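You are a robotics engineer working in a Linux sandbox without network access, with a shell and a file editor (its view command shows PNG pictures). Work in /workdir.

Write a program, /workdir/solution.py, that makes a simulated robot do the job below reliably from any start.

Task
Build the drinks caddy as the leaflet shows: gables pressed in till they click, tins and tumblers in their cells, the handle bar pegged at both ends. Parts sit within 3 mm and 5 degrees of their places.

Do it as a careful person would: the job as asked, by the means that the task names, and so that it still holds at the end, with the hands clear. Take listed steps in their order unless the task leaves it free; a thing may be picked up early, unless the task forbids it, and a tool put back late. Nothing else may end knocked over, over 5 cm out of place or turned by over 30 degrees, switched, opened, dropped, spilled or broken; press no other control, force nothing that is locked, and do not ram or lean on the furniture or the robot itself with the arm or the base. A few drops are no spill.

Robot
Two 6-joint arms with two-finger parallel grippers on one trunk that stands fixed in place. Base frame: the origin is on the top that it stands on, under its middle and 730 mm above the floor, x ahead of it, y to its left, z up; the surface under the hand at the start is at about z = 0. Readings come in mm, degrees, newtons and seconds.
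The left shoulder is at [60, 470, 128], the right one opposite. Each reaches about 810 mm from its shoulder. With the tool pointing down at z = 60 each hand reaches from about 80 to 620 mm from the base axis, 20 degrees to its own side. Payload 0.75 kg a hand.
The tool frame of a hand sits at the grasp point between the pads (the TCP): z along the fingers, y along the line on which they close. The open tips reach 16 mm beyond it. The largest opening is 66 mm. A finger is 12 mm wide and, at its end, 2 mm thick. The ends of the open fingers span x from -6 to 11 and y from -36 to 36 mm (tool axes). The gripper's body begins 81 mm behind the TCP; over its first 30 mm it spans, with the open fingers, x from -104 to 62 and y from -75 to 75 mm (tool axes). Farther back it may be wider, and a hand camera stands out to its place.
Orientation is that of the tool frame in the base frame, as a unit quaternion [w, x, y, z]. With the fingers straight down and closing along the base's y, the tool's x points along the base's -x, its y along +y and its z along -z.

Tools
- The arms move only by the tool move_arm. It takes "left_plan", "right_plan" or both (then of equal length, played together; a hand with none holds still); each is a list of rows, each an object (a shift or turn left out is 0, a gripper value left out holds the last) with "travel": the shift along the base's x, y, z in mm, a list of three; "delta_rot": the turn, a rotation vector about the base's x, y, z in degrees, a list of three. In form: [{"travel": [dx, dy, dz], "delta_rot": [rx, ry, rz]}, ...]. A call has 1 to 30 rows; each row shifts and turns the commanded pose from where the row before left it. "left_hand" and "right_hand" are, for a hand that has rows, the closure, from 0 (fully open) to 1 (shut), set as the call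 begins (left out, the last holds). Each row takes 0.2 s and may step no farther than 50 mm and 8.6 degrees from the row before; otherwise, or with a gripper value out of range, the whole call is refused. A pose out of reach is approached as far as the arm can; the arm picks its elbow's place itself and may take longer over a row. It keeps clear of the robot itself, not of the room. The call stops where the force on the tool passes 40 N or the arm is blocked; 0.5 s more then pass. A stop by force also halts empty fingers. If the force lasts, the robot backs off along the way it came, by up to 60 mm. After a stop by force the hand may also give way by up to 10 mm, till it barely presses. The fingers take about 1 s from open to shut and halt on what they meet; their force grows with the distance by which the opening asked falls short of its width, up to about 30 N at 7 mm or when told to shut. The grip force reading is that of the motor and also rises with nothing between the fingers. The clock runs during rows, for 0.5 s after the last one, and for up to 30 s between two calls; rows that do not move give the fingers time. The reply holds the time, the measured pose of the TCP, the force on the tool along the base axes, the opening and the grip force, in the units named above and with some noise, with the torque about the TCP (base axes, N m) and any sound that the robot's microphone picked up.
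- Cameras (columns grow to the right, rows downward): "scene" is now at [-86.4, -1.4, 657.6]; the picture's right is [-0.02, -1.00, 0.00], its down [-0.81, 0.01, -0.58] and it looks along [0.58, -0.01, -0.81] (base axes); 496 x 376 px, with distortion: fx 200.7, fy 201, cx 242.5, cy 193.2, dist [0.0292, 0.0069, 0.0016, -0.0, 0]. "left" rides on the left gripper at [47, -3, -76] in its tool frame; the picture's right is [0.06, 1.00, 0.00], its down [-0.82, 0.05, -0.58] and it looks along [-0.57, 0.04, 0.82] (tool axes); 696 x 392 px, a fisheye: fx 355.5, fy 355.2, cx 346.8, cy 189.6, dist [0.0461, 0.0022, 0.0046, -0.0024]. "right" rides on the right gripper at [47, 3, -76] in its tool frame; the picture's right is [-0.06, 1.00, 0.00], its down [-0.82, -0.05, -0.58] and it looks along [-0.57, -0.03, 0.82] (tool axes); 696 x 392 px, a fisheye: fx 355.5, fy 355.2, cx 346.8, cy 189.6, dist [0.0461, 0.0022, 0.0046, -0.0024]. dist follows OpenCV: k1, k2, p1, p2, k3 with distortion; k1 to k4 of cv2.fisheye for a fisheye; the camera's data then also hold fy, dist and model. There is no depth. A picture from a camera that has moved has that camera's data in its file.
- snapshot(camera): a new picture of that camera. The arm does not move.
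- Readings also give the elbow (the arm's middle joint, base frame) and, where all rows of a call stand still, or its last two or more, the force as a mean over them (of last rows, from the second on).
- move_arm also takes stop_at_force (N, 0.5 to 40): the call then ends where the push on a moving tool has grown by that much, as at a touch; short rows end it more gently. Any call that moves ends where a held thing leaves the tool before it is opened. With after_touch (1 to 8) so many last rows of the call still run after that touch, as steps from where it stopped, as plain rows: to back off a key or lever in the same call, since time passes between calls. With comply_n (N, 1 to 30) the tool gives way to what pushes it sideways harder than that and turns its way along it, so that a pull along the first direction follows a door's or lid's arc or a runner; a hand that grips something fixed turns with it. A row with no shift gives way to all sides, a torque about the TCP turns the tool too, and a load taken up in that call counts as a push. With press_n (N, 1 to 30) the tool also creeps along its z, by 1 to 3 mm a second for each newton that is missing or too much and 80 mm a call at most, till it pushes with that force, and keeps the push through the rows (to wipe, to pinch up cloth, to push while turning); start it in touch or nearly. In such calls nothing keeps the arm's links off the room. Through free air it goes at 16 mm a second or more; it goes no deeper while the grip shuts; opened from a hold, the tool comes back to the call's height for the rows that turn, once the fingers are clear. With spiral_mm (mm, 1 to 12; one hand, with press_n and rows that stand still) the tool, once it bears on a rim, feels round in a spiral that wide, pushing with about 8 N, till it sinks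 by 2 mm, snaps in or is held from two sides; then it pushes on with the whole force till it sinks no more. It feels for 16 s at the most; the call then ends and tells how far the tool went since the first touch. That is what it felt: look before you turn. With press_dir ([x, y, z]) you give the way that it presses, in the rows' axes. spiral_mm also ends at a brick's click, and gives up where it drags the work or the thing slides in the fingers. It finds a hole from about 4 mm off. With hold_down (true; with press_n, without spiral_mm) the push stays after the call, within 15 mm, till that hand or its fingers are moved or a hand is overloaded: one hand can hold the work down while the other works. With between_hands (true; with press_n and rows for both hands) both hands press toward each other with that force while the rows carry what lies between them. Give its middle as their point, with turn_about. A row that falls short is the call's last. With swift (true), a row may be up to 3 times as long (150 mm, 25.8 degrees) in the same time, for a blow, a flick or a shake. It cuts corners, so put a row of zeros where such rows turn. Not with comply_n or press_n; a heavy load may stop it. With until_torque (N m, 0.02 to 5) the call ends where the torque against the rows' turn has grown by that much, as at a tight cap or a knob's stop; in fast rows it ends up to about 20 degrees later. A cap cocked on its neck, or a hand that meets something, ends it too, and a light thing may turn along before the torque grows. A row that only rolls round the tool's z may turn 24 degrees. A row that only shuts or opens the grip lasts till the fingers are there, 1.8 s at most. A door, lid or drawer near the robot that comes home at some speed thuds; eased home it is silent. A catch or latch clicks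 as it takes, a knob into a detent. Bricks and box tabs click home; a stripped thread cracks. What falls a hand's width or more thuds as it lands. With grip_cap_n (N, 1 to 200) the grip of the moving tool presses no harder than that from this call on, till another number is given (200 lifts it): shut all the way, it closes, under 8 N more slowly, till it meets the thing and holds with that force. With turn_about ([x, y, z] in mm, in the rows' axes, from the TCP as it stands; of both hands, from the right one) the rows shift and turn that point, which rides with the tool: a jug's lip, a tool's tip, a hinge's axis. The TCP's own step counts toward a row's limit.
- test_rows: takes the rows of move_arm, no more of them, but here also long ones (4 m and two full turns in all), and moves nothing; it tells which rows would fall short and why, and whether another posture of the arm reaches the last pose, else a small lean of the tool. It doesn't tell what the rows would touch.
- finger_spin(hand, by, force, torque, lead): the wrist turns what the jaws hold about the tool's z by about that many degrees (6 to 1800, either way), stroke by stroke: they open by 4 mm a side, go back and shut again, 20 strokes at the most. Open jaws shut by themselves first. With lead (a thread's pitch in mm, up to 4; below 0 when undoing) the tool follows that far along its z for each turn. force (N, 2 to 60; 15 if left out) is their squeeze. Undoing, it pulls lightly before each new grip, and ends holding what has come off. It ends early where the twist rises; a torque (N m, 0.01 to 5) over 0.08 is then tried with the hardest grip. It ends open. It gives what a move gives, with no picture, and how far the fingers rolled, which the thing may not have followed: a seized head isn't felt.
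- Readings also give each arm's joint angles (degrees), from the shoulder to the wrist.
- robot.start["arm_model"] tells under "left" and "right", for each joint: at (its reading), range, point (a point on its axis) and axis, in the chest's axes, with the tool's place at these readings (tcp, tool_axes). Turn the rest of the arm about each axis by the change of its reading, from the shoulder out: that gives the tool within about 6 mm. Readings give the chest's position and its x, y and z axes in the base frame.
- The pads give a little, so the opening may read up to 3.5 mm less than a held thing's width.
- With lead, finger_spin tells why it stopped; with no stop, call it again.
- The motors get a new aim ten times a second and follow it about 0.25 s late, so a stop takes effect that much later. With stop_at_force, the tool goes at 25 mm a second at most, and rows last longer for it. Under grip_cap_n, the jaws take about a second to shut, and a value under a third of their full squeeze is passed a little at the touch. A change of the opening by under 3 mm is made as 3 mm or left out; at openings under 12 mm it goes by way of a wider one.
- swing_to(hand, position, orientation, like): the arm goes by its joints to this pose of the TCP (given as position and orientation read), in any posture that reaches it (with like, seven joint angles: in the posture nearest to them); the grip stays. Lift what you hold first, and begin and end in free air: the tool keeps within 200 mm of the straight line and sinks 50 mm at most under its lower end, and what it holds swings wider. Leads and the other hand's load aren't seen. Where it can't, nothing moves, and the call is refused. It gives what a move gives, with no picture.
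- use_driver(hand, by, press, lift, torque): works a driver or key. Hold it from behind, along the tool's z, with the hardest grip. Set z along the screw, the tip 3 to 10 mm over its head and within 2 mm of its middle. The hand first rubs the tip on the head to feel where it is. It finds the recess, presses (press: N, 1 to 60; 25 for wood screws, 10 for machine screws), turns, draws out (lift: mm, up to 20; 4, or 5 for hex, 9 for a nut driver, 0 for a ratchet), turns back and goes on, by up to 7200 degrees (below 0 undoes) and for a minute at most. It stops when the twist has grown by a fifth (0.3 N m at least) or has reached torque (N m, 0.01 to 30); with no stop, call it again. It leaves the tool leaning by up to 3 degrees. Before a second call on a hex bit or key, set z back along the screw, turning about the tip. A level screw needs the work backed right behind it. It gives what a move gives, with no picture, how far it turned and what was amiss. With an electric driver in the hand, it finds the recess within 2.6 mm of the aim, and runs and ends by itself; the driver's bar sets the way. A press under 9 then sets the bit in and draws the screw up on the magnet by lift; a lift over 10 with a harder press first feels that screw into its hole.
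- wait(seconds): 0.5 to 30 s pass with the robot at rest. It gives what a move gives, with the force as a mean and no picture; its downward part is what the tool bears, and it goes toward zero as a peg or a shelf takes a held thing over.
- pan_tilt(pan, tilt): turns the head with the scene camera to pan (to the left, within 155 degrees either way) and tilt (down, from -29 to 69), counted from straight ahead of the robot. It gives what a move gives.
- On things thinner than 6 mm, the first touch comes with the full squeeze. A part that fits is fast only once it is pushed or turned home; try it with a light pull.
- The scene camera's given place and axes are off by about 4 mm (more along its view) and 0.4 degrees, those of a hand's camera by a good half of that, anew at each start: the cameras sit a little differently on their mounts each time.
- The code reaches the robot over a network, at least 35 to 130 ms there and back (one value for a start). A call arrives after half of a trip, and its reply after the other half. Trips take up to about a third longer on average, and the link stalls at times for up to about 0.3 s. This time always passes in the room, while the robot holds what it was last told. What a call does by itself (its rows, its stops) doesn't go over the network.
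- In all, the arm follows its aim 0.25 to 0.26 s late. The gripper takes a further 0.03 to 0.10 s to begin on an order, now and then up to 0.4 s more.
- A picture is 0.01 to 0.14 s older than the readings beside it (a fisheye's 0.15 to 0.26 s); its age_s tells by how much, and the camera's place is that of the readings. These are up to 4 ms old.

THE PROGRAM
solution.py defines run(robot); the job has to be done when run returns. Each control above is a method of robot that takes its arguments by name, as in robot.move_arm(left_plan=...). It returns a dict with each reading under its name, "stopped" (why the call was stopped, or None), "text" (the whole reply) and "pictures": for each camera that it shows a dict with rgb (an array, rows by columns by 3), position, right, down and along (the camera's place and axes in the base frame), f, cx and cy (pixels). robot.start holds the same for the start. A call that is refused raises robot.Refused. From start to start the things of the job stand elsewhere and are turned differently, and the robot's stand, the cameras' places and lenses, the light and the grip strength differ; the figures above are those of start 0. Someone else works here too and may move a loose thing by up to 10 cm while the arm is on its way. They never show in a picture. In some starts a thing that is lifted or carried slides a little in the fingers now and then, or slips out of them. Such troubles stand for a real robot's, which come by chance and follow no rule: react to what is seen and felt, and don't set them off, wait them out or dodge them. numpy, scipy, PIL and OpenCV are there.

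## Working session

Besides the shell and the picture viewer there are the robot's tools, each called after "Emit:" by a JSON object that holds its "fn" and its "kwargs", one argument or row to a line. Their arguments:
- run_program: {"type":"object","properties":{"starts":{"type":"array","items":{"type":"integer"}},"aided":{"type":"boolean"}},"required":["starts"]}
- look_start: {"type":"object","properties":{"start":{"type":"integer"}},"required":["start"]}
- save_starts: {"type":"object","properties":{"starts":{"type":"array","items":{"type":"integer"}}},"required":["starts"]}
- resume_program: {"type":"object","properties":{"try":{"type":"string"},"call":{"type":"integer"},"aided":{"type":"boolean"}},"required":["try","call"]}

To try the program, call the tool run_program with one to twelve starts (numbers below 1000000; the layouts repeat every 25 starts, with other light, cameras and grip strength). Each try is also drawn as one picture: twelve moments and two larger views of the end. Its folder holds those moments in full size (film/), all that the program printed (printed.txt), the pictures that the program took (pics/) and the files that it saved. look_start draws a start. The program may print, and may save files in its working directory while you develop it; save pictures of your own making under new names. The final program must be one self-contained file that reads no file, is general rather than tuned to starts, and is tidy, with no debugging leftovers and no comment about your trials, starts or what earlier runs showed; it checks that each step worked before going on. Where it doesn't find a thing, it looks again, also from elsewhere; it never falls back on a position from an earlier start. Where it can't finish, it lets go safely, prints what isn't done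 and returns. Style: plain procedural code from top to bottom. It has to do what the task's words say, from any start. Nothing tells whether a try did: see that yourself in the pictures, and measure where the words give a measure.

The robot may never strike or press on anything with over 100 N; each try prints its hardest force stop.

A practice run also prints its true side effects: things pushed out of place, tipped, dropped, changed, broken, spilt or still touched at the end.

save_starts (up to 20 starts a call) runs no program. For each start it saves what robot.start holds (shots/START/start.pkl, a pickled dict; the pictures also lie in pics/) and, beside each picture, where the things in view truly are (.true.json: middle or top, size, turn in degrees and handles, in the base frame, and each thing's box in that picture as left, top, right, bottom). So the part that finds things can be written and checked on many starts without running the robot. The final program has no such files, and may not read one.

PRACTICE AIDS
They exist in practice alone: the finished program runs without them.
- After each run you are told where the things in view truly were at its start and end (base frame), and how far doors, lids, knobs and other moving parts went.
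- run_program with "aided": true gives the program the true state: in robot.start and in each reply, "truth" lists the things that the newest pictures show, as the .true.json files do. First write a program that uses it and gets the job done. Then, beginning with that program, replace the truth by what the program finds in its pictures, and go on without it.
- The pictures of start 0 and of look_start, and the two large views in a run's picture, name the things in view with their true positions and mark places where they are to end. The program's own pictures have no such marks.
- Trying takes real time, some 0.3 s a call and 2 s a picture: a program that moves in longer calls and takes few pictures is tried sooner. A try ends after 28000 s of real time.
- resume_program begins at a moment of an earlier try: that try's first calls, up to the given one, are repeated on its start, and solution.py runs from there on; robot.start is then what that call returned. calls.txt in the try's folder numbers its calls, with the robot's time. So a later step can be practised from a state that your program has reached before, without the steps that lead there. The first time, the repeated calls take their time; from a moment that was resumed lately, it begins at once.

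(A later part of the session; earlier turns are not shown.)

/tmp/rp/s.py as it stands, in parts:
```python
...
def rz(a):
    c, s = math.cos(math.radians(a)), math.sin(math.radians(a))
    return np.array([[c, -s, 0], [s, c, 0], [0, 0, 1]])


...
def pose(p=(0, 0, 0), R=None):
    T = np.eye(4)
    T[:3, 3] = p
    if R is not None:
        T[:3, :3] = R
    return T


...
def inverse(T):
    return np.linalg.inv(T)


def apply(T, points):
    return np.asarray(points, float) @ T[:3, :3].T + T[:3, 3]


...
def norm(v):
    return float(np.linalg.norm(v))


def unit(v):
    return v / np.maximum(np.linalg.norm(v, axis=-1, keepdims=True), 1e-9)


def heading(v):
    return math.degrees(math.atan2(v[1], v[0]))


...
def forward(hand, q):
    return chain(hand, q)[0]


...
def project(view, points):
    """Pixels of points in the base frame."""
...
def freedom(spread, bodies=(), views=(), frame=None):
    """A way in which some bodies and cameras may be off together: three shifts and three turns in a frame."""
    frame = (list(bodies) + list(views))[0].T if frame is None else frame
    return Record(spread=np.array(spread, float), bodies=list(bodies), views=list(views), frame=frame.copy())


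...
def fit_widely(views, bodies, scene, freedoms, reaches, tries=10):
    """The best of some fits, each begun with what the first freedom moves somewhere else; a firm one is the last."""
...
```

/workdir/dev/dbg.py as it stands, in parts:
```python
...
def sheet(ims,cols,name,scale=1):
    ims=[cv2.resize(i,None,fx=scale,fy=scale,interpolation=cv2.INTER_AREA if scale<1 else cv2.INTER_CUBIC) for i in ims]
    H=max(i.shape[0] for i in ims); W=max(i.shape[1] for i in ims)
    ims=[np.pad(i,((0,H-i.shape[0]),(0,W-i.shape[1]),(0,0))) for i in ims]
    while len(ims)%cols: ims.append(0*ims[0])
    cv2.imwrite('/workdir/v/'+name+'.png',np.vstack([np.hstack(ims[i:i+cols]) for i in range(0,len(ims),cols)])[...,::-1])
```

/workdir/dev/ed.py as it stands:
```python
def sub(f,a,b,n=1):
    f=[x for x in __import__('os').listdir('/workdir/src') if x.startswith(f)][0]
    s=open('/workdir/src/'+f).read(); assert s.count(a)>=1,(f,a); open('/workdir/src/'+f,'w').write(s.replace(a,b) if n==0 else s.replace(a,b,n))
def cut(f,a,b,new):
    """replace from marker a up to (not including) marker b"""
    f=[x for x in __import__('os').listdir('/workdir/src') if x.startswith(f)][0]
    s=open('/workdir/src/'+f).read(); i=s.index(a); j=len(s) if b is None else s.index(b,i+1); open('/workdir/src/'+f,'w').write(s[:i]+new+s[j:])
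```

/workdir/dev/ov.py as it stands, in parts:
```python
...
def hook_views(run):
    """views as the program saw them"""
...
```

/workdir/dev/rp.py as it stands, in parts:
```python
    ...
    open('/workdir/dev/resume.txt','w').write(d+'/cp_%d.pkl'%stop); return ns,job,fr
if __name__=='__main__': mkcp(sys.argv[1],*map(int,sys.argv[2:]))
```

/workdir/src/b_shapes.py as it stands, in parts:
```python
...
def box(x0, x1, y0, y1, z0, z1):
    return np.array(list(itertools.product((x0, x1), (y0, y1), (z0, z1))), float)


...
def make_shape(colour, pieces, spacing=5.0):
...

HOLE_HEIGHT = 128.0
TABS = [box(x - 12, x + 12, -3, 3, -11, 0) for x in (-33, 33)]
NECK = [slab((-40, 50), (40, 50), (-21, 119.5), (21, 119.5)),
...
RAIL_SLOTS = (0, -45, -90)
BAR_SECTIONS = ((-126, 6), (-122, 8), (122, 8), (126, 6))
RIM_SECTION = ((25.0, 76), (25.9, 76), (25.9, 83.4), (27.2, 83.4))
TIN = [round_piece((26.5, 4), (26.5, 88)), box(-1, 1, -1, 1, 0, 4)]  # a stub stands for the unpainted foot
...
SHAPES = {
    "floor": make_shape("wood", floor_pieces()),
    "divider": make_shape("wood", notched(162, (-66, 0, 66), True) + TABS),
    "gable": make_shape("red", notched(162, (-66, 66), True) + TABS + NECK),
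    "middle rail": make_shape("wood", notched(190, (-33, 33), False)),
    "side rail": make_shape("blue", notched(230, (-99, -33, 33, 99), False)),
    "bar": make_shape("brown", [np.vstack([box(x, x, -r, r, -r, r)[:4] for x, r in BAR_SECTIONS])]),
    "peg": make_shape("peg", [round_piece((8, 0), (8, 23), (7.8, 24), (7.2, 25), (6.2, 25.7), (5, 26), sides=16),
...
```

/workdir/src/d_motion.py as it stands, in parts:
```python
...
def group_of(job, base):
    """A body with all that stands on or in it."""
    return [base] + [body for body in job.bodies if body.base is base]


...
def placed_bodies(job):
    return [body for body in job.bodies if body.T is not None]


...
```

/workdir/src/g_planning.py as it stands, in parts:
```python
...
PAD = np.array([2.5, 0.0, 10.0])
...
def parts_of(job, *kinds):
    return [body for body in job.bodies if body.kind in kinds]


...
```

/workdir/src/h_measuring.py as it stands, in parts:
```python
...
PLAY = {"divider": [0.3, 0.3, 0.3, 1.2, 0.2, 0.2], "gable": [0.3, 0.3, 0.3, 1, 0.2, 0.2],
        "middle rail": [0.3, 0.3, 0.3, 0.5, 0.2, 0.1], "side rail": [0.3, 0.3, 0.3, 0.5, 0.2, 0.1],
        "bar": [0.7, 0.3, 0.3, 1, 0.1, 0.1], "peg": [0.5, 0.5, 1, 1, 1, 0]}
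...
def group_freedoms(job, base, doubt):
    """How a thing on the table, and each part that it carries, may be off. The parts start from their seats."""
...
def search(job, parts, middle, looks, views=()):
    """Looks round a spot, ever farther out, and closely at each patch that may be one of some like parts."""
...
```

View /workdir/v/a.png

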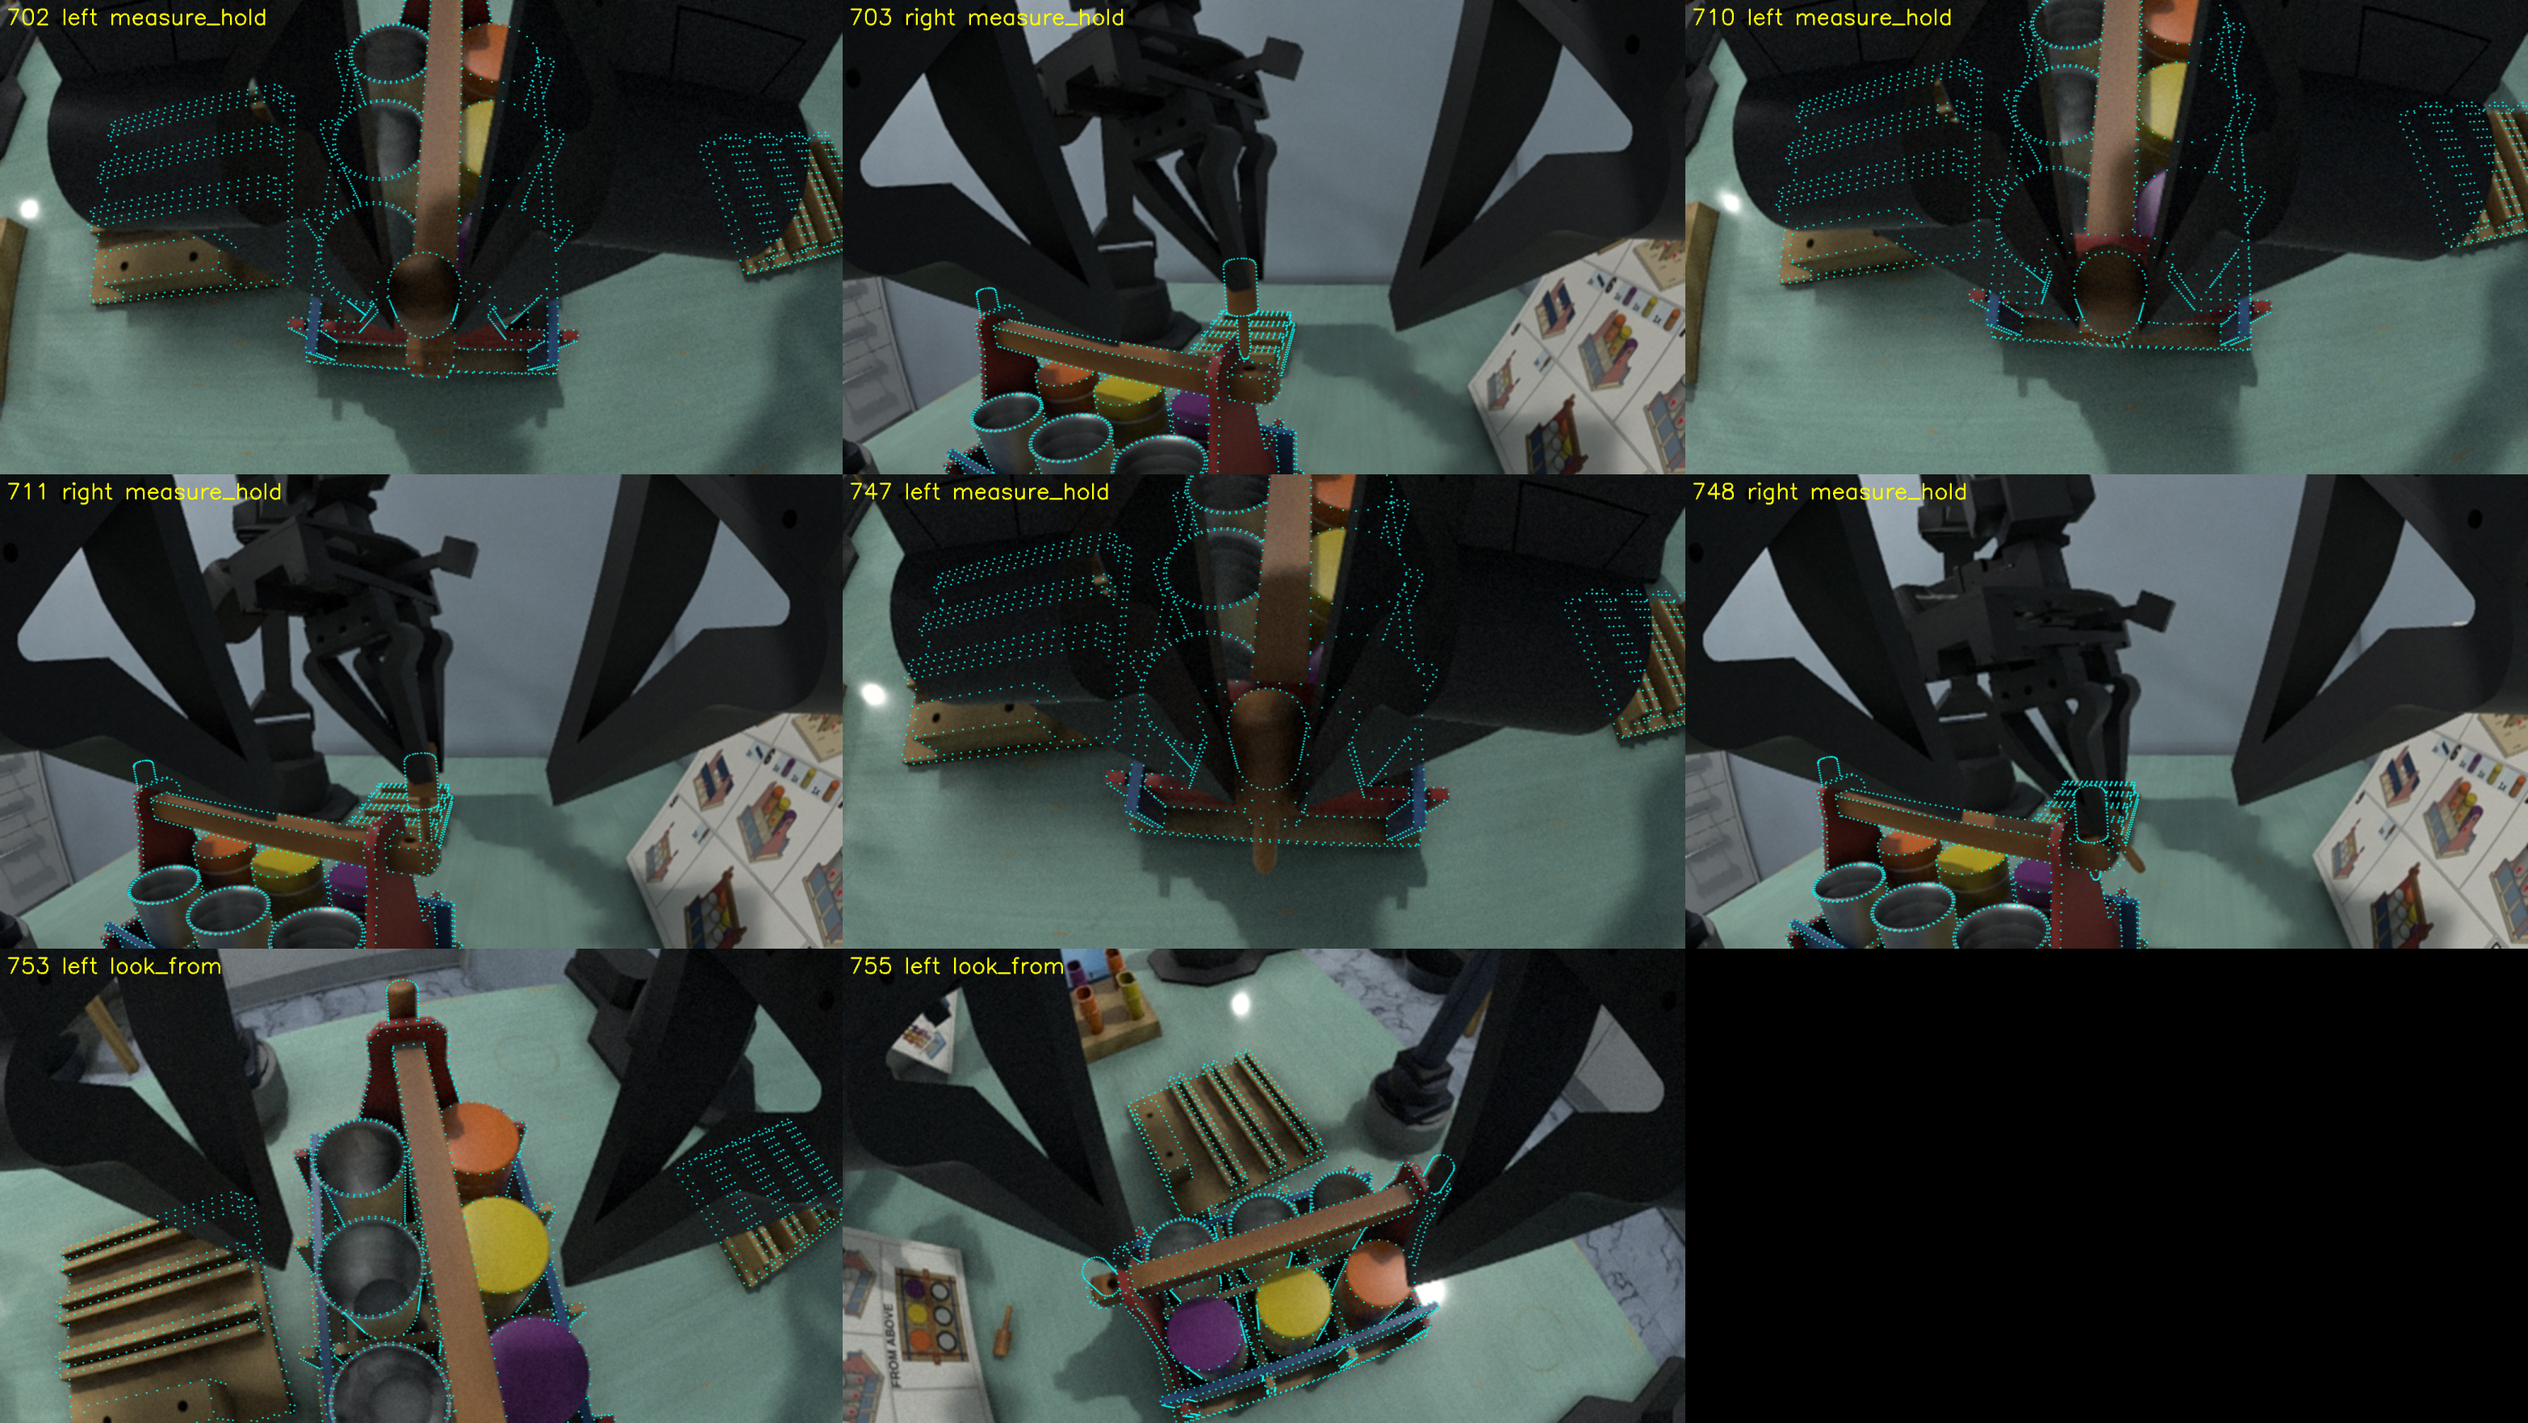

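```bash
cd /workdir && cat dev/fz.py; grep -E "^.(69[0-9]|70[0-9]) .*fit" runs/039_start109/log.txt; python dev/fz.py 039_start109 175 176 w110 s1.8
```

```text
"""crops of fit overlays round the marks of the named colour: fz.py RUN n.view:x,y ..."""
import sys,glob,cv2,numpy as np
sys.path.insert(0,'/workdir/dev'); from dbg import sheet
run=glob.glob('/workdir/runs/'+sys.argv[1]+'*')[0]; ims=[]; S=150; sc=1.0
for n in sys.argv[2:]:
    if n[0]=='s': sc=float(n[1:]); continue
    if n[0]=='w': S=int(n[1:]); continue
    for f in sorted(glob.glob(run+'/fits/%03d_*.jpg'%int(n.split('.')[0]))):
        if '.' in n and f.split('/')[-1].split('_')[1]!=n.split('.')[1]: continue
        im=cv2.imread(f)[...,::-1].copy()
        try: x,y=np.load(f[:-4]+'.npy').astype(int)
        except Exception: x,y=696,392
        x=int(np.clip(x,S,im.shape[1]-S)); y=int(np.clip(y,S,im.shape[0]-S))
        im=im[y-S:y+S,x-S:x+S].copy(); cv2.putText(im,f.split('/')[-1][:5],(5,20),0,0.7,(255,255,0),2); ims.append(im)
sheet(ims,min(4,len(ims)),'fs',sc)
[690 1243] fit 173 confirm  all:81 err 1.7 firm 0.73
[693 1245] fit 174 measure_hold pe:77 all:80 err 1.7 firm 0.57
[697 1248] fit 175 measure_hold pe:74 all:77 err 1.6 firm 0.28
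[703 1258] fit 176 measure_hold pe:66 all:78 err 1.6 firm 0.39
```

View /workdir/v/fs.png

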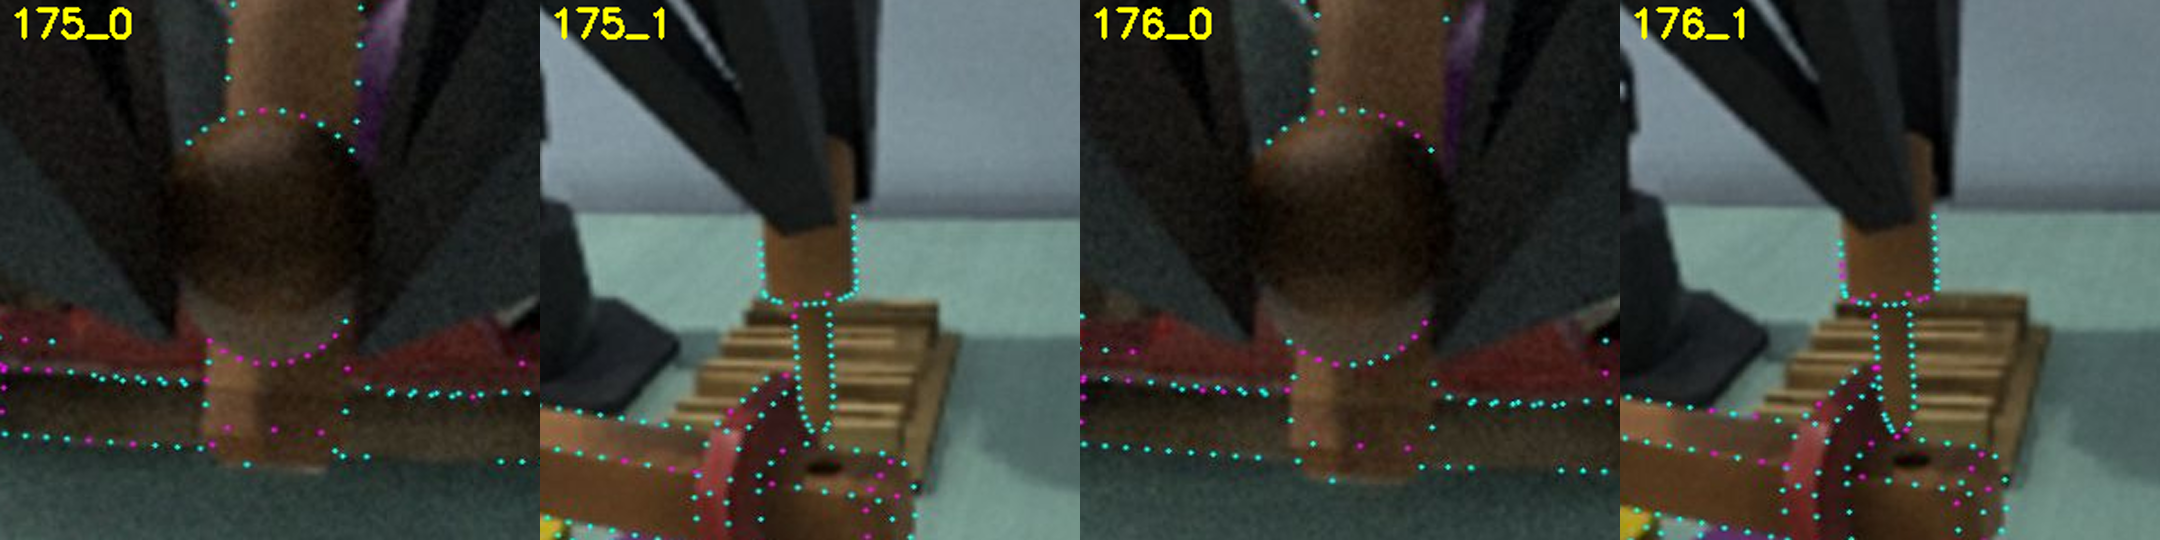

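```bash
cd /workdir && cat > pg <<'EOF'
#!/bin/bash
# pg RUN kind : compact story of a kind
f=$(ls -d /workdir/runs/$1*|head -1)/log.txt
sed -n "/==== $2/,\$p" $f | grep -E "${3:-TROUBLE|plan|grasp|seats|patch|SPIRAL|  at (20|-1.5) |STOP}" | sed -e 's/  */ /g' -e 's/\.\([] ]\)/\1/g' -e 's/\[ /[/g' -e 's/array//g' -e 's/^\[\([0-9]*\) [0-9]*\]/\1/' | cut -c1-${W:-125} | head -n ${4:-60}
EOF
chmod +x pg; for s in 105 107 113; do echo "-- $s"; ./pg 039_start$s peg; done
```

```text
-- 105
626 plan ('right', 39) 2.0s
630 grasp peg right 16 [353 -248.8 37.7] lean 2 tool [0.65 -0.23 -0.73]
655 at 20 [-0.2 0.3 23.4 0.3 0.2 0.3] [4.9 9 3.6]
656 at -1.5 [-0 0.2 0 0.2 0.2 -0 ] [1 2.9 5.1]
662 plan ('right', 18) 0.6s
666 grasp peg right 16 [305.8 -403.3 22.7] lean 1 tool [-0.01 -0 -1 ]
680 TROUBLE peg the peg has slid in the fingers ['set_in', 'arrive']
696 at 20 [0.1 0.3 25.6 0 -0.6 0.1] [3.4 9.4 13.2]
702 at 20 [3 -0.4 24.4 0.3 -0.8 0.2] [4.5 11.8 19 ]
702 SPIRAL
703 STOP stopped in row 10 (right hand): it sank and bears again, or is held from two sides; the commanded pose is now the me
713 at 20 [-0.2 0.5 24.4 -0.3 -0.7 -0 ] [4.4 9.3 10.9]
719 at 20 [1.4 0.9 23.7 0 -0.6 0.1] [2.1 6.8 15.2]
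719 SPIRAL
720 STOP stopped in row 10 (right hand): it sank and bears again, or is held from two sides; the commanded pose is now the me
725 at -1.5 [-0 -0.2 -4.3 -0.1 0.6 0 ] [3.9 12.1 2.5]
729 at -1.5 [-0 0.1 -3.1 0 0.2 -0 ] [2.8 9.1 1.4]
733 at -1.5 [-0 0.1 -1.4 -0.1 -0 0.1] [4.5 9.2 3.1]
737 at -1.5 [-0.1 -0.9 -1.2 0.1 -0.1 -0.1] [1.1 4.8 3.6]
741 TROUBLE peg the peg does not go home ['set_in', 'bring_home']
751 TROUBLE peg the peg does not show in the fingers ['set_in', 'arrive']
757 plan ('right', 19) 0.7s
759 TROUBLE peg the peg is gone from its place ['pick_up', 'take', 'seize', 'confirm']
763 patch [495 -359 26] peg (([473., -376., 7]), ([1 , -0.04, 0 ]))
763 plan ('right', 138) 11.6s
767 grasp peg right 52 [473.3 -375.7 6.5] lean 90 tool [-0.01 -0 -1 ]
782 grasp peg left 6 [408.6 45.6 160.5] lean 72 tool [-0.07 -0.94 0.35]
797 grasp peg right 16 [387.8 46.6 158.9] lean 44 tool [-0.27 0.9 -0.34]
819 at 20 [-0.5 0.2 20 0.1 -0.2 0 ] [1.8 4.2 3.4]
820 at -1.5 [-0.1 -0.8 0.5 0 -0.3 -0.2] [1.4 1 9 ]
830 seats [('peg', [0.3, 0.4, -0.8]), ('peg', [0.5, -0.4, -0.7])]
-- 107
693 plan ('right', 99) 25.8s
698 grasp peg right 16 [305.4 -207.1 15.4] lean 93 tool [-0.09 -0.54 -0.84]
722 at 20 [-0.8 -0.6 20.1 -0.4 0.2 -0 ] [1.5 3 4.2]
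723 at -1.5 [-1.1 -1 0.3 -0.3 0.4 0.3] [1.6 3 6 ]
729 plan ('right', 18) 0.7s
731 TROUBLE peg the peg is gone from its place ['pick_up', 'take', 'seize', 'confirm']
735 patch [305 -353 38] peg (([321., -426., 6]), ([0.09, 1 , 0.01]))
735 plan ('right', 174) 1.9s
740 grasp peg right 16 [321.3 -425 3 ] lean 88 tool [-0.03 0.04 -1 ]
761 at 20 [0.1 0.1 20.2 0.1 -0 0.1] [0.1 -1.3 4 ]
762 at -1.5 [0.3 -0 0.7 -0.1 -0.5 0 ] [0.9 -0.1 4.7]
771 seats [('peg', [0.9, 0.2, 0.0]), ('peg', False)]
775 patch [276 120 148] peg (([276., 121., 145]), ([-0.01, 0 , 1 ]))
775 plan ('left', 34) 2.3s
779 grasp peg left 16 [275 119.2 146 ] lean 1 tool [-0.13 -0.49 -0.86]
800 at 20 [0.6 0.1 25 0.1 -0.6 0 ] [1.1 1.2 9.9]
806 at 20 [2.3 0.3 24.9 0.4 -0.8 0 ] [1.7 -1 10.6]
806 SPIRAL
807 STOP stopped in row 10 (left hand): it sank and bears again, or is held from two sides; the commanded pose is now the mea
812 at -1.5 [0.4 -0.5 -0.2 -0 0 -0.1] [3.1 -2.7 3.9]
822 seats [('peg', [0.1, 0.2, 0.2]), ('peg', [0.2, -0.0, -0.3])]
-- 113
692 plan ('right', 121) 48.6s
696 grasp peg right 52 [235 -172.1 19.5] lean 89 tool [0.27 0.06 -0.96]
710 grasp peg left 16 [326.8 -47.9 189.5] lean 95 tool [-0.28 -0.95 0.16]
734 at 20 [0.3 -0.1 18.4 -0 -0.1 -0 ] [1.9 0.6 3.8]
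735 at -1.5 [1.2 0.4 -0.9 0.1 -0.4 -0.3] [1.8 0.1 6.4]
739 at -1.5 [-0.3 -0.2 -1.5 -0.2 -0.2 -0.1] [-1.5 0.3 5 ]
745 plan ('right', 117) 11.4s
749 grasp peg right 16 [269 -129.7 18.8] lean 90 tool [-0.19 -0.18 -0.97]
764 TROUBLE peg the peg has slid in the fingers ['set_in', 'arrive']
782 at 20 [0.8 -1.2 20.7 0.3 -0 0.2] [-0.5 1 4.7]
783 at -1.5 [-0.4 0.6 0.6 -0.3 0.4 0 ] [0.3 -0.6 7.8]
792 seats [('peg', [0.7, 0.5, -0.2]), ('peg', False)]
796 patch [262 154 150] peg (([262., 153., 148]), ([-0.01, -0.01, 1 ]))
796 plan ('left', 33) 2.3s
801 grasp peg left 16 [261.4 151.8 147.7] lean 1 tool [-0.23 -0.44 -0.87]
825 at 20 [0.1 -0.2 19.9 0.4 -0.2 -0.2] [0.7 -1.8 4.7]
826 at -1.5 [0.8 0.4 -0.3 0.4 -0.3 -0.2] [-0.3 1.7 6.5]
836 seats [('peg', [0.9, -0.1, -0.1]), ('peg', False)]
840 patch [262 154 150] peg (([264., 152., 147]), ([-0.02, 0.03, 1 ]))
840 plan ('left', 37) 2.4s
845 grasp peg left 16 [262.4 151.4 147.2] lean 1 tool [0.14 0.22 -0.97]
868 at 20 [0.2 0.2 20.7 0 0.2 0 ] [2.1 -1.7 5.4]
869 at -1.5 [-0.1 -0.5 -0 0 0.2 -0.1] [1.3 -1.6 4.5]
879 seats [('peg', [0.5, 0.2, -0.1]), ('peg', False)]
883 patch [263 153 150] peg (([264., 153., 147]), ([-0.03, 0 , 1 ]))
883 plan ('left', 36) 2.3s
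888 grasp peg left 16 [262.6 152.2 146.9] lean 2 tool [0.15 0.2 -0.97]
910 at 20 [-0.5 0.5 17.8 0.2 0 0.2] [1.3 -1.8 4.7]
911 at -1.5 [-1.4 -0.7 -0.8 0 0.3 0.1] [1.7 -0.5 12 ]
921 seats [('peg', False), ('peg', [-0.2, 0.9, -1.4])]
926 patch [159 -44 148] peg (([158., -42., 147]), ([-0., -0., 1]))
926 plan ('right', 35) 2.0s
930 grasp peg right 16 [158.7 -42.6 147.6] lean 1 tool [0.13 0.23 -0.97]
951 at 20 [3.6 -0.1 25 -0 -0.9 0 ] [1.2 6.5 15.3]
957 at 20 [1.8 -0.1 25.7 -0.1 -1 0.1] [1.5 5.2 11.4]
957 SPIRAL
972 at 20 [3.6 -0.4 25.5 -0.2 -1 -0.2] [1.5 1.5 15.1]
980 at 20 [1.2 0.5 25.7 0.2 -1.1 -0 ] [1 2.6 12.1]
980 SPIRAL
981 STOP stopped in row 10 (right hand): it sank and bears again, or is held from two sides; the commanded pose is now the me
986 at -1.5 [-2.4 0.6 -0.3 0.3 0.1 -0.3] [-0.3 3.4 4.5]
990 at -1.5 [0 1.2 0.3 0.2 -0.1 0.1] [-0.7 -1.1 8.8]
1000 seats [('peg', [0.1, -0.4, 0.2]), ('peg', [0.0, 0.4, -0.0])]
```

```bash
cd /workdir && cat > /tmp/t2.py <<'EOF'
import sys,glob,re; sys.path.insert(0,'/workdir/dev')
from ov import *
for run in sorted(glob.glob('runs/039_*')+glob.glob('runs/034_*')):
    L=open(run+'/log.txt').read().split('\n'); V=None; new=False; fitn=None
    for l in L:
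        if 'grasp peg' in l: new=True
        m=re.search(r'fit (\d+) measure_hold pe',l)
        if m: fitn=m.group(1); sup=l.split('pe:')[1][:2]
        if new and '  at 20 ' in l:
            new=False; n=int(l[1:].split()[0]); V=V or hook_views('/workdir/'+run)
            vs=[v for v in V if v.call<n and v.who=='measure_hold'][-2:]
            B=vs[0].k['bodies']; F=B[0][1]; peg=max([T for k,T in B if k=='peg' and T is not None],key=lambda T:T[2,3])
            tip=apply(peg,[0,0,-26]); out=[]
            for v in vs:
                d=F[:3,:3].T@(v.T[:3,3]-tip); s=np.sign(apply(inverse(F),tip)[0]); out+=[int(norm(d)),int(heading(d*[s,s,1])),int(np.degrees(np.arcsin(unit(d)[2])))]
            z=float(l.split('[')[2].split(']')[0].split()[2])
            print(run[5:],fitn,sup,'own',out[:3],'watch',out[3:],'z',z,'BLOCK' if z>23.5 else '')
EOF
python /tmp/t2.py
```

```text
034_start101 123 50 own [128, -17, 49] watch [233, -135, 23] z 19.5 
034_start101 130 30 own [145, -174, 78] watch [234, 60, 38] z 20.7 
039_start103 158 74 own [123, 2, 51] watch [281, 113, 38] z 20.2 
039_start103 166 82 own [139, 176, 78] watch [228, -81, 25] z 20.9 
039_start104 164 81 own [128, 0, 49] watch [236, -131, 24] z 19.1 
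039_start104 172 66 own [139, -2, 72] watch [278, 154, 23] z 21.9 
039_start105 161 72 own [136, -158, 79] watch [185, -23, 39] z 23.4 
039_start105 172 61 own [132, -4, 75] watch [336, -171, 37] z 25.6 BLOCK
039_start105 198 59 own [126, -1, 49] watch [279, -142, 38] z 20.0 
039_start106 171 61 own [131, -4, 72] watch [276, 136, 24] z 20.4 
039_start106 179 85 own [137, -161, 75] watch [228, 76, 38] z 20.4 
039_start107 173 70 own [140, -146, 70] watch [189, -22, 40] z 20.1 
039_start107 182 74 own [85, 43, -1] watch [191, 157, 40] z 20.2 
039_start107 191 75 own [126, 1, 49] watch [230, -126, 24] z 25.0 BLOCK
039_start108 161 78 own [139, 175, 79] watch [185, -55, 40] z 21.6 
039_start108 169 64 own [132, -3, 71] watch [271, 154, 23] z 26.0 BLOCK
039_start109 163 66 own [115, 2, 38] watch [229, 113, 24] z 20.1 
039_start109 175 74 own [141, 7, 81] watch [228, -66, 25] z 26.3 BLOCK
039_start111 165 64 own [138, -4, 72] watch [275, 145, 23] z 19.0 
039_start113 186 79 own [104, 2, 25] watch [185, -123, 25] z 18.4 
039_start113 198 72 own [127, 0, 52] watch [190, 147, 39] z 20.7 
039_start113 207 77 own [126, 3, 49] watch [228, -122, 24] z 19.9 
039_start113 216 81 own [139, 9, 82] watch [281, -121, 24] z 20.7 
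039_start113 225 81 own [142, -152, 81] watch [230, -121, 24] z 17.8 
039_start113 234 72 own [131, 13, 59] watch [224, 147, 24] z 25.0 BLOCK
039_start114 169 79 own [135, -161, 78] watch [284, 100, 38] z 19.7 
039_start114 177 62 own [121, 16, 46] watch [532, -174, 26] z 26.4 BLOCK
039_start114 199 77 own [129, 2, 48] watch [226, -139, 24] z 20.7 
039_start114 218 79 own [131, -1, 48] watch [182, -138, 24] z 24.8 BLOCK
039_start114 233 75 own [137, 3, 59] watch [275, -141, 23] z 26.1 BLOCK
039_start114 248 75 own [129, 1, 47] watch [224, -140, 24] z 20.7 
039_start114 257 76 own [129, 2, 47] watch [223, -140, 24] z 25.5 BLOCK
039_start114 267 71 own [129, 2, 49] watch [222, -139, 24] z 20.2 
039_start114 276 77 own [129, 2, 47] watch [225, -140, 24] z 19.6 
```

```bash
cd /workdir && sed -n '52,84p;116,221p' src/c_vision.py
```

```text
def hue_of(rgb):
    """Red and blue against green, which shade leaves about the same."""
    logs = np.log(rgb + 6)
    return logs[..., ::2] - logs[..., 1:2]


HUES = {"table": (-0.23, -0.07), "wood": (0.13, -0.44), "brown": (0.34, -0.56), "peg": (0.33, -0.54),
        "red": (0.9, -0.2), "blue": (-0.5, 0.36), "orange": (0.6, -0.95), "yellow": (0.06, -1.3), "purple": (0.5, 0.66)}
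LOOK_ALIKES = {"wood": ("brown", "peg"), "brown": ("wood", "peg", "orange"), "peg": ("brown", "orange"),
               "steel": ("orange", "yellow", "purple"), "dark steel": ("steel", "orange", "yellow", "purple")}
GLOSSY = {"steel": 0.6, "orange": 0, "yellow": 0, "purple": 0}  # their rims mirror; so much counts with any colour


def likeness(rgb, colour):
    """From 0 to 1: how well pixels agree with a material."""
    if colour == "black":
        return 1 / (1 + (rgb[..., 1] / 50) ** 4)
    if colour == "dark steel":
        return likeness(rgb, "steel") / (1 + (rgb[..., 1] / 95) ** 6)
    if colour == "steel":
        tolerance = 0.06 + 0.16 / (1 + (rgb[..., 1:2] / 60) ** 8)
        return 1 / (1 + ((((hue_of(rgb) - (-0.02, 0.03)) / tolerance) ** 2).sum(-1) / 4) ** 2)
    usual = np.array(HUES[colour])
    size, way = norm(usual), unit(usual)
    miss = hue_of(rgb) - usual
    along = miss @ way
    spread = (along / np.where(along > 0, 0.4 * size, 0.24 * size)) ** 2
    spread += (miss @ [-way[1], way[0]] / (0.04 + 0.07 * size)) ** 2
    if colour == "peg":
        spread += (np.minimum(0, miss @ [1, 0.35]) / 0.033) ** 2 + (30 / (rgb[..., 1] + 1)) ** 4
    return 1 / (1 + (spread / 4) ** 2)


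def visible_marks(view, body, scene):
    """The body's edge marks that should show in a picture, and what should lie on their two sides."""
    shape, R, eye = body.shape, body.T[:3, :3], view.T[:3, 3]
    points = apply(body.T, shape.marks)
    distance = np.linalg.norm(points - eye, axis=1)
    sight = (points - eye) / distance[:, None]
    one, two = shape.one @ R.T, shape.two @ R.T
    front_one, front_two = (one * sight).sum(1) < 0, (two * sight).sum(1) < 0
    across = np.cross(sight, shape.along @ R.T)
    pixels = project(view, points)
    outline_only = ((one * two).sum(1) > 0.9) | (shape.colour == "steel")
    keep = np.where(outline_only, front_one != front_two, front_one | front_two)
    keep &= in_picture(view, pixels, 4) & (np.linalg.norm(across, axis=1) > 0.25) & (sight @ view.T[:3, 2] > 0.3)
    keep = np.flatnonzero(keep)
    keep = keep[np.unique(pixels[keep] // 3, axis=0, return_index=True)[1]]
    if len(keep) < 3:
        return None
    points, distance, sight, across = points[keep], distance[keep], sight[keep], unit(across[keep])
    across *= np.sign((across * (one + two)[keep]).sum(1))[:, None]
    aside = across * 1.2 / view.focus[0]
    reach, met, normals = cast(scene, eye, unit(np.vstack([sight - aside, sight + aside])))
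    reach, met, normals = reach.reshape(2, -1), met.reshape(2, -1), normals.reshape(2, -1, 3)
    colours = np.array([other.shape.colour for other in scene] + ["table"])[met]
    flush = (colours[0] == colours[1]) & ((normals[0] * normals[1]).sum(1) > 0.95) & (np.abs(reach[0] - reach[1]) < 4)
    keep = (met[0] == [other is body for other in scene].index(True)) & ~flush
    keep &= (reach.min(0) > distance - 3 - 0.03 * distance) & ((colours[1] != "dark") | (reach[1] > distance + 5))
    if keep.sum() < 3:
        return None
    return Record(view=view, body=body, points=points[keep], across=across[keep] * distance[keep, None] / view.focus[0],
                  along=np.cross(sight, across)[keep] * distance[keep, None] / view.focus[0],
                  same=(colours[0] == colours[1])[keep], lit=(normals[0, :, 2] - normals[1, :, 2])[keep])


def find_edges(marks, reach):
    """Adds to each mark the three likeliest edges on a line across it: offsets in pixels, and weights."""
    view, colour = marks.view, marks.body.shape.colour
    pixels = project(view, marks.points)
    tangent = unit(project(view, marks.points + marks.along) - pixels)
    marks.normal = tangent[:, ::-1] * [1, -1]
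    marks.normal *= np.sign((marks.normal * (project(view, marks.points + marks.across) - pixels)).sum(1))[:, None]
    offsets = np.arange(-reach - 3, reach + 3.1, 0.5)
    lines = pixels[:, None] + marks.normal[:, None] * offsets[:, None]
    rgb = np.mean([sample(view.rgb, lines + k * tangent[:, None]) for k in (-1.2, 0, 1.2)], axis=0)
    slope = np.linalg.norm(ndimage.gaussian_filter1d(rgb, 1.3, axis=1, order=1), axis=2)
    before, here, after = slope[:, 4:-6], slope[:, 5:-5], slope[:, 6:-4]
    inner, outer = rgb[:, 1:-9], rgb[:, 9:-1]
    contrast = here / (12 + (inner + outer).mean(2) / 2)
    weights = ((here > before) & (here >= after)) * contrast ** 2 / (contrast ** 2 + 0.04 ** 2)
    brighter = np.tanh(5 * np.log((inner.sum(2) + 20) / (outer.sum(2) + 20)))
    shading = 0.5 + 0.5 * brighter * np.tanh(3 * marks.lit + 0.6)[:, None]
    own = likeness(rgb, colour)
    inside = own[:, 1:-9]
    if colour in GLOSSY:
        inside = np.maximum(GLOSSY[colour], 0.7 * ndimage.maximum_filter1d(inside, 7, origin=3) + 0.3 * inside)
    elif colour == "peg":
        shaded = likeness(rgb, "wood")
        inside = np.maximum(inside, 0.7 * shaded[:, 1:-9] * (1 - shaded[:, 9:-1]))
    weights *= (0.03 + inside) * np.where(marks.same[:, None], shading, 1 - (0.7 if colour == "steel" else 0.9) * own[:, 9:-1])
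    weights *= in_picture(view, lines[:, 5:-5], 2)
    best = np.argsort(-weights, axis=1)[:, :3]
    fine = offsets[5:-5] + (0.25 * (before - after) / np.minimum(before - 2 * here + after, -1e-6)).clip(-0.3, 0.3)
    marks.offsets, marks.weights = np.take_along_axis(fine, best, 1), np.take_along_axis(weights, best, 1)
    return marks


def edge_slopes(marks, freedoms):
    """How many pixels each mark moves across its edge for each usual error of the freedoms."""
    pixels = project(marks.view, marks.points)
    pull = np.stack([((project(marks.view, marks.points + 0.1 * axis) - pixels) * marks.normal).sum(1) * 10
                     for axis in np.eye(3)], 1)
    blocks = []
    for free in freedoms:
        R, sign = free.frame[:3, :3], among(marks.body, free.bodies) - among(marks.view, free.views)
        lever = np.radians(np.cross(marks.points - free.frame[:3, 3], pull))
        blocks.append(sign * np.hstack([pull @ R, lever @ R]) * free.spread)
    return np.hstack(blocks)


def best_step(slopes, offsets, weights, so_far, reach):
    """The errors that lay most marks on edges, and the information on them."""
    def shares(x, blur):
        miss = offsets - (x @ slopes.T)[..., None]
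        return weights * np.exp(-0.5 * (miss / blur) ** 2)

    def merit(x, blur):
        return 0.3 * np.log(0.1 + shares(x, blur).sum(-1)).sum(-1) - 0.5 * ((x + so_far) ** 2).sum(-1)

    def climb(x, blurs):
        for blur in blurs:
            share = shares(x, blur)
            share /= 0.1 + share.sum(1, keepdims=True)
            scale = 0.3 / blur ** 2
            information = scale * (slopes.T * share.sum(1)) @ slopes + np.eye(len(x))
            x = np.linalg.solve(information, scale * slopes.T @ (share * offsets).sum(1) - so_far)
        return x, information

    blurs = list(np.geomspace(max(reach / 4, 1), 0.6, 7)) + [0.6] * 2
    starts = [np.zeros(len(so_far))]
    if reach > 5:
        ways = np.linalg.svd(slopes, full_matrices=False)
        spans = np.minimum(1.3, 0.45 * reach * math.sqrt(len(slopes)) / (ways.S[:4] + 1e-9))
        tries = np.random.default_rng(0).normal(size=(400, len(spans))) * spans @ ways.Vh[:4]
        starts += list(tries[np.argsort(-merit(tries, blurs[0]))[:8]])
    return max((climb(x, blurs) for x in starts), key=lambda found: merit(found[0], 0.8))
```

```bash
cd /workdir && cat > /tmp/e3.py <<'EOF'
import sys; sys.path.insert(0,'dev')
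from ed import *
sub('b','''BAR_SECTIONS = ((-126, 6), (-122, 8), (122, 8), (126, 6))
''','')
sub('b','''    "bar": make_shape("brown", [np.vstack([box(x, x, -r, r, -r, r)[:4] for x, r in BAR_SECTIONS])]),''','''    "bar": make_shape("brown", bar_pieces()),''')
sub('b','HOLE_HEIGHT = 128.0\n','''def bar_pieces():
    """A square bar with tapered ends, and a ring of wedges round each of its holes."""
    ways = np.array([rz(angle)[:, 0] for angle in np.linspace(0, 360, 17)])
    rim, outline = 3.3 * ways, 8 * ways / np.abs(ways).max(1, keepdims=True)
    end = [np.vstack([box(119, 122, -8, 8, -8, 8), box(126, 126, -6, 6, -6, 6)])]
    end += [np.array([p + [111, 0, z] for p in (*rim[i:i + 2], *outline[i:i + 2]) for z in (-8, 8)]) for i in range(16)]
    return [box(-103, 103, -8, 8, -8, 8)] + [piece * [side, 1, 1] for piece in end for side in (-1, 1)]


HOLE_HEIGHT = 128.0
''')
EOF
python /tmp/e3.py; sed -n '/^def hook_views/,/^def /p' dev/ov.py; cat > dev/pegfit.py <<'EOF'
import sys,glob,re; sys.path.insert(0,'/workdir/dev')
from ov import *
def show(view,res,scale=2,gain=1.15):
    im=cv2.resize((view.rgb*gain).clip(0,255).astype(np.uint8),None,fx=scale,fy=scale,interpolation=cv2.INTER_CUBIC)
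    for m in res.marks:
        if m.view is view:
            for u,h in zip(project(view,m.points),m.hits):
                cv2.circle(im,tuple(int(c) for c in np.round(((u+.5)*scale-.5)*16)),14,(0,255,255) if h else (255,0,255),-1,cv2.LINE_AA,4)
    return im
def cases(pat='039_*'):
  for run in sorted(glob.glob('/workdir/runs/'+pat)):
    L=open(run+'/log.txt').read().split('\n'); V=None; new=False
    for l in L:
        if 'grasp peg' in l: new=True
        if new and '  at 20 ' in l:
            new=False; n=int(l[1:].split()[0]); V=V or hook_views(run)
            vs=[v for v in V if v.call<n and v.who=='measure_hold'][-2:]
            yield run[-3:],n,vs,float(l.split('[')[2].split(']')[0].split()[2])>23.5
def setup(vs):
    B=[Record(kind=k,shape=SHAPES[k],T=T,base=None,seat=None,done=False) for k,T in vs[0].k['bodies'] if T is not None]
    job=Record(bodies=B,floor=B[0]); peg=max([b for b in B if b.kind=='peg'],key=lambda b:b.T[2,3])
    for b in B[3:]:
        s=inverse(B[0].T)@b.T
        if b is not peg and (np.abs(s[:2,3])<[120,80]).all() and s[2,3]>-2: b.base,b.done,b.seat=B[0],True,s
    h=vs[0].camera; T=vs[0].k['bases'][h]@forward(h,vs[0].k['qs'][h])
    return job,peg,T
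if __name__=='__main__':
  ims=[]
  for name,n,vs,blocked in cases():
    job,peg,T=setup(vs); bar=parts_of(job,'bar')[0]; s=np.sign(apply(inverse(job.floor.T),peg.T[:3,3])[0]); doubt=1.5
    PLAY['bar'][0]=1.5
    fr=[freedom([doubt,0.3,doubt,1.5,2.6*doubt,0.7],[peg],frame=T@pose(PAD)),freedom([3,3,3,.5,.5,.5],views=vs[1:],frame=job.floor.T)]+group_freedoms(job,job.floor,doubt)
    b0=bar.seat[:3,3]
    r=fit_widely(vs,group_of(job,job.floor)+[peg],placed_bodies(job),fr,(8,4,3))
    F=inverse(job.floor.T); holes=apply(F@bar.T,[[111,0,8],[-111,0,8]]); hole=holes[np.argmax(holes[:,0]*s)]
    print(name,n,'BLOCK' if blocked else '     ','bar was',(b0*s).round(1)[0],'hole',((hole-[111*s,0,136])*[s,s,1]).round(1),'tip-hole',((apply(F@peg.T,[0,0,-26])-hole)*[s,s,1]).round(1))
    if blocked:
        for v in vs:
            u=(project(v,apply(job.floor.T,hole))*4).astype(int); im=np.pad(show(v,r,4),((150,150),(150,150),(0,0)))[u[1]:u[1]+300,u[0]:u[0]+300][::-1,::-1].copy()
            cv2.putText(im,'%s %d'%(name,n),(5,20),0,0.7,(255,255,0),2); ims.append(im)
  sheet(ims,6,'a',0.85)
EOF
python dev/pegfit.py
```

```text
def hook_views(run):
    """views as the program saw them"""
    L=load(run); out=[]
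    for i,(n,k,r) in enumerate(L):
        if n=='note' and 'screens' in k:
            h,P=list(L[i-1][2]['pictures'].items())[0]; scr=[]
            for g in HANDS: scr+=arm_bodies(Record(hand=g,q=k['qs'][g],offsets=0,base=k.get('bases',{}).get(g,np.eye(4)),opening=k['op'][g]))[:2 if g==h else 9]
            v=new_view(h,P,k['T'],scr); v.raw=P; v.rgb=v.rgb*(k['gain'] if np.ndim(k['gain']) else 1); v.k=k; v.who=k['who']; v.call=sum(1 for x in L[1:i] if x[0]!='note'); out.append(v)
    return out
def top_view(v,z=0,res=3,xr=(-250,850),yr=(-800,900)):
103 604       bar was 2.2 hole [ 2.3  0.5 -0.4] tip-hole [-0.3 -2.2  8.3]
103 640       bar was 0.2 hole [-0.1  0.1 -0.4] tip-hole [-0.7  0.8  5.9]
104 642       bar was 4.1 hole [ 3.8  0.4 -0.5] tip-hole [ 0.9 -0.3  8.5]
104 674       bar was 1.2 hole [ 0.8  0.1 -0.1] tip-hole [1.5 0.4 6.9]
105 655       bar was 3.5 hole [ 3.2 -0.2 -0.5] tip-hole [0.2 0.1 9.6]
105 696 BLOCK bar was -1.5 hole [-1.   0.3 -0.2] tip-hole [-1.   0.1  8.5]
105 819       bar was -0.9 hole [ 0.9 -0.1 -0.3] tip-hole [-2.6  0.5  7.8]
106 678       bar was 4.4 hole [ 4.4 -0.2 -0.3] tip-hole [-0.5  1.7  6.6]
106 717       bar was -0.3 hole [-0.6  0.4 -0.4] tip-hole [ 1.  -1.3  9.7]
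107 722       bar was 3.4 hole [ 3.1 -0.  -1.1] tip-hole [ 0.2 -0.3  8.8]
107 761       bar was -0.1 hole [-0.1 -0.   0.3] tip-hole [ 1.2 -0.2  7.6]
107 800 BLOCK bar was 0.2 hole [-0.4  0.4 -0.7] tip-hole [-0.3 -1.4  8.5]
108 650       bar was 3.4 hole [ 3.2  0.1 -0.6] tip-hole [-1.7 -0.6 10. ]
108 682 BLOCK bar was 0.2 hole [ 0.7  0.4 -0.6] tip-hole [ 0.4 -1.3  8.1]
109 624       bar was 4.5 hole [ 5.   0.1 -0.3] tip-hole [-1.2  0.1  9.5]
109 700 BLOCK bar was 0.1 hole [ 0.3 -0.1 -0.5] tip-hole [-0.  -1.2  8.4]
111 690       bar was 3.4 hole [ 3.5  0.5 -0.3] tip-hole [1.4 0.1 8.4]
113 734       bar was 3.2 hole [ 3.8 -0.4 -0.9] tip-hole [-1.2 -2.5 10.4]
113 782       bar was -0.9 hole [-0.6  0.1 -0.3] tip-hole [0.7 0.6 9. ]
113 825       bar was 1.8 hole [ 0.6 -0.3 -0.7] tip-hole [0.4 0.1 9.1]
113 868       bar was 0.9 hole [ 0.5 -0.3 -0.9] tip-hole [-0.6  1.   9.2]
113 910       bar was 1.8 hole [ 1.3 -0.5 -0.7] tip-hole [1.3 0.7 9.2]
113 951 BLOCK bar was -1.8 hole [ 0.6 -0.3 -0.5] tip-hole [-3.2  1.  10.3]
114 639       bar was 2.6 hole [ 2.  -0.1 -0.4] tip-hole [0.2 0.2 8. ]
114 672 BLOCK bar was 0.3 hole [ 0.5 -0.8 -0.4] tip-hole [2.9 1.2 8.7]
114 782       bar was 0.3 hole [ 0.2  0.2 -0.5] tip-hole [ 0.  -0.6  8. ]
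114 889 BLOCK bar was -0.3 hole [-0.2 -0.2 -0.6] tip-hole [-0.5  1.  10.1]
114 975 BLOCK bar was -0.4 hole [-0.3 -0.4 -0.6] tip-hole [ 0.2 -2.2  8.5]
114 1046       bar was 0.5 hole [ 1.8 -0.2 -0.4] tip-hole [-0.6 -0.1  7.8]
114 1086 BLOCK bar was 0.5 hole [ 1.2 -0.2 -0.5] tip-hole [-0.8 -0.5  8. ]
114 1132       bar was -0.1 hole [-0.4 -0.2 -0.5] tip-hole [ 0.5 -0.5  8.2]
114 1172       bar was 0.0 hole [-0.3 -0.3 -0.5] tip-hole [-0.2 -0.7  9.8]
```

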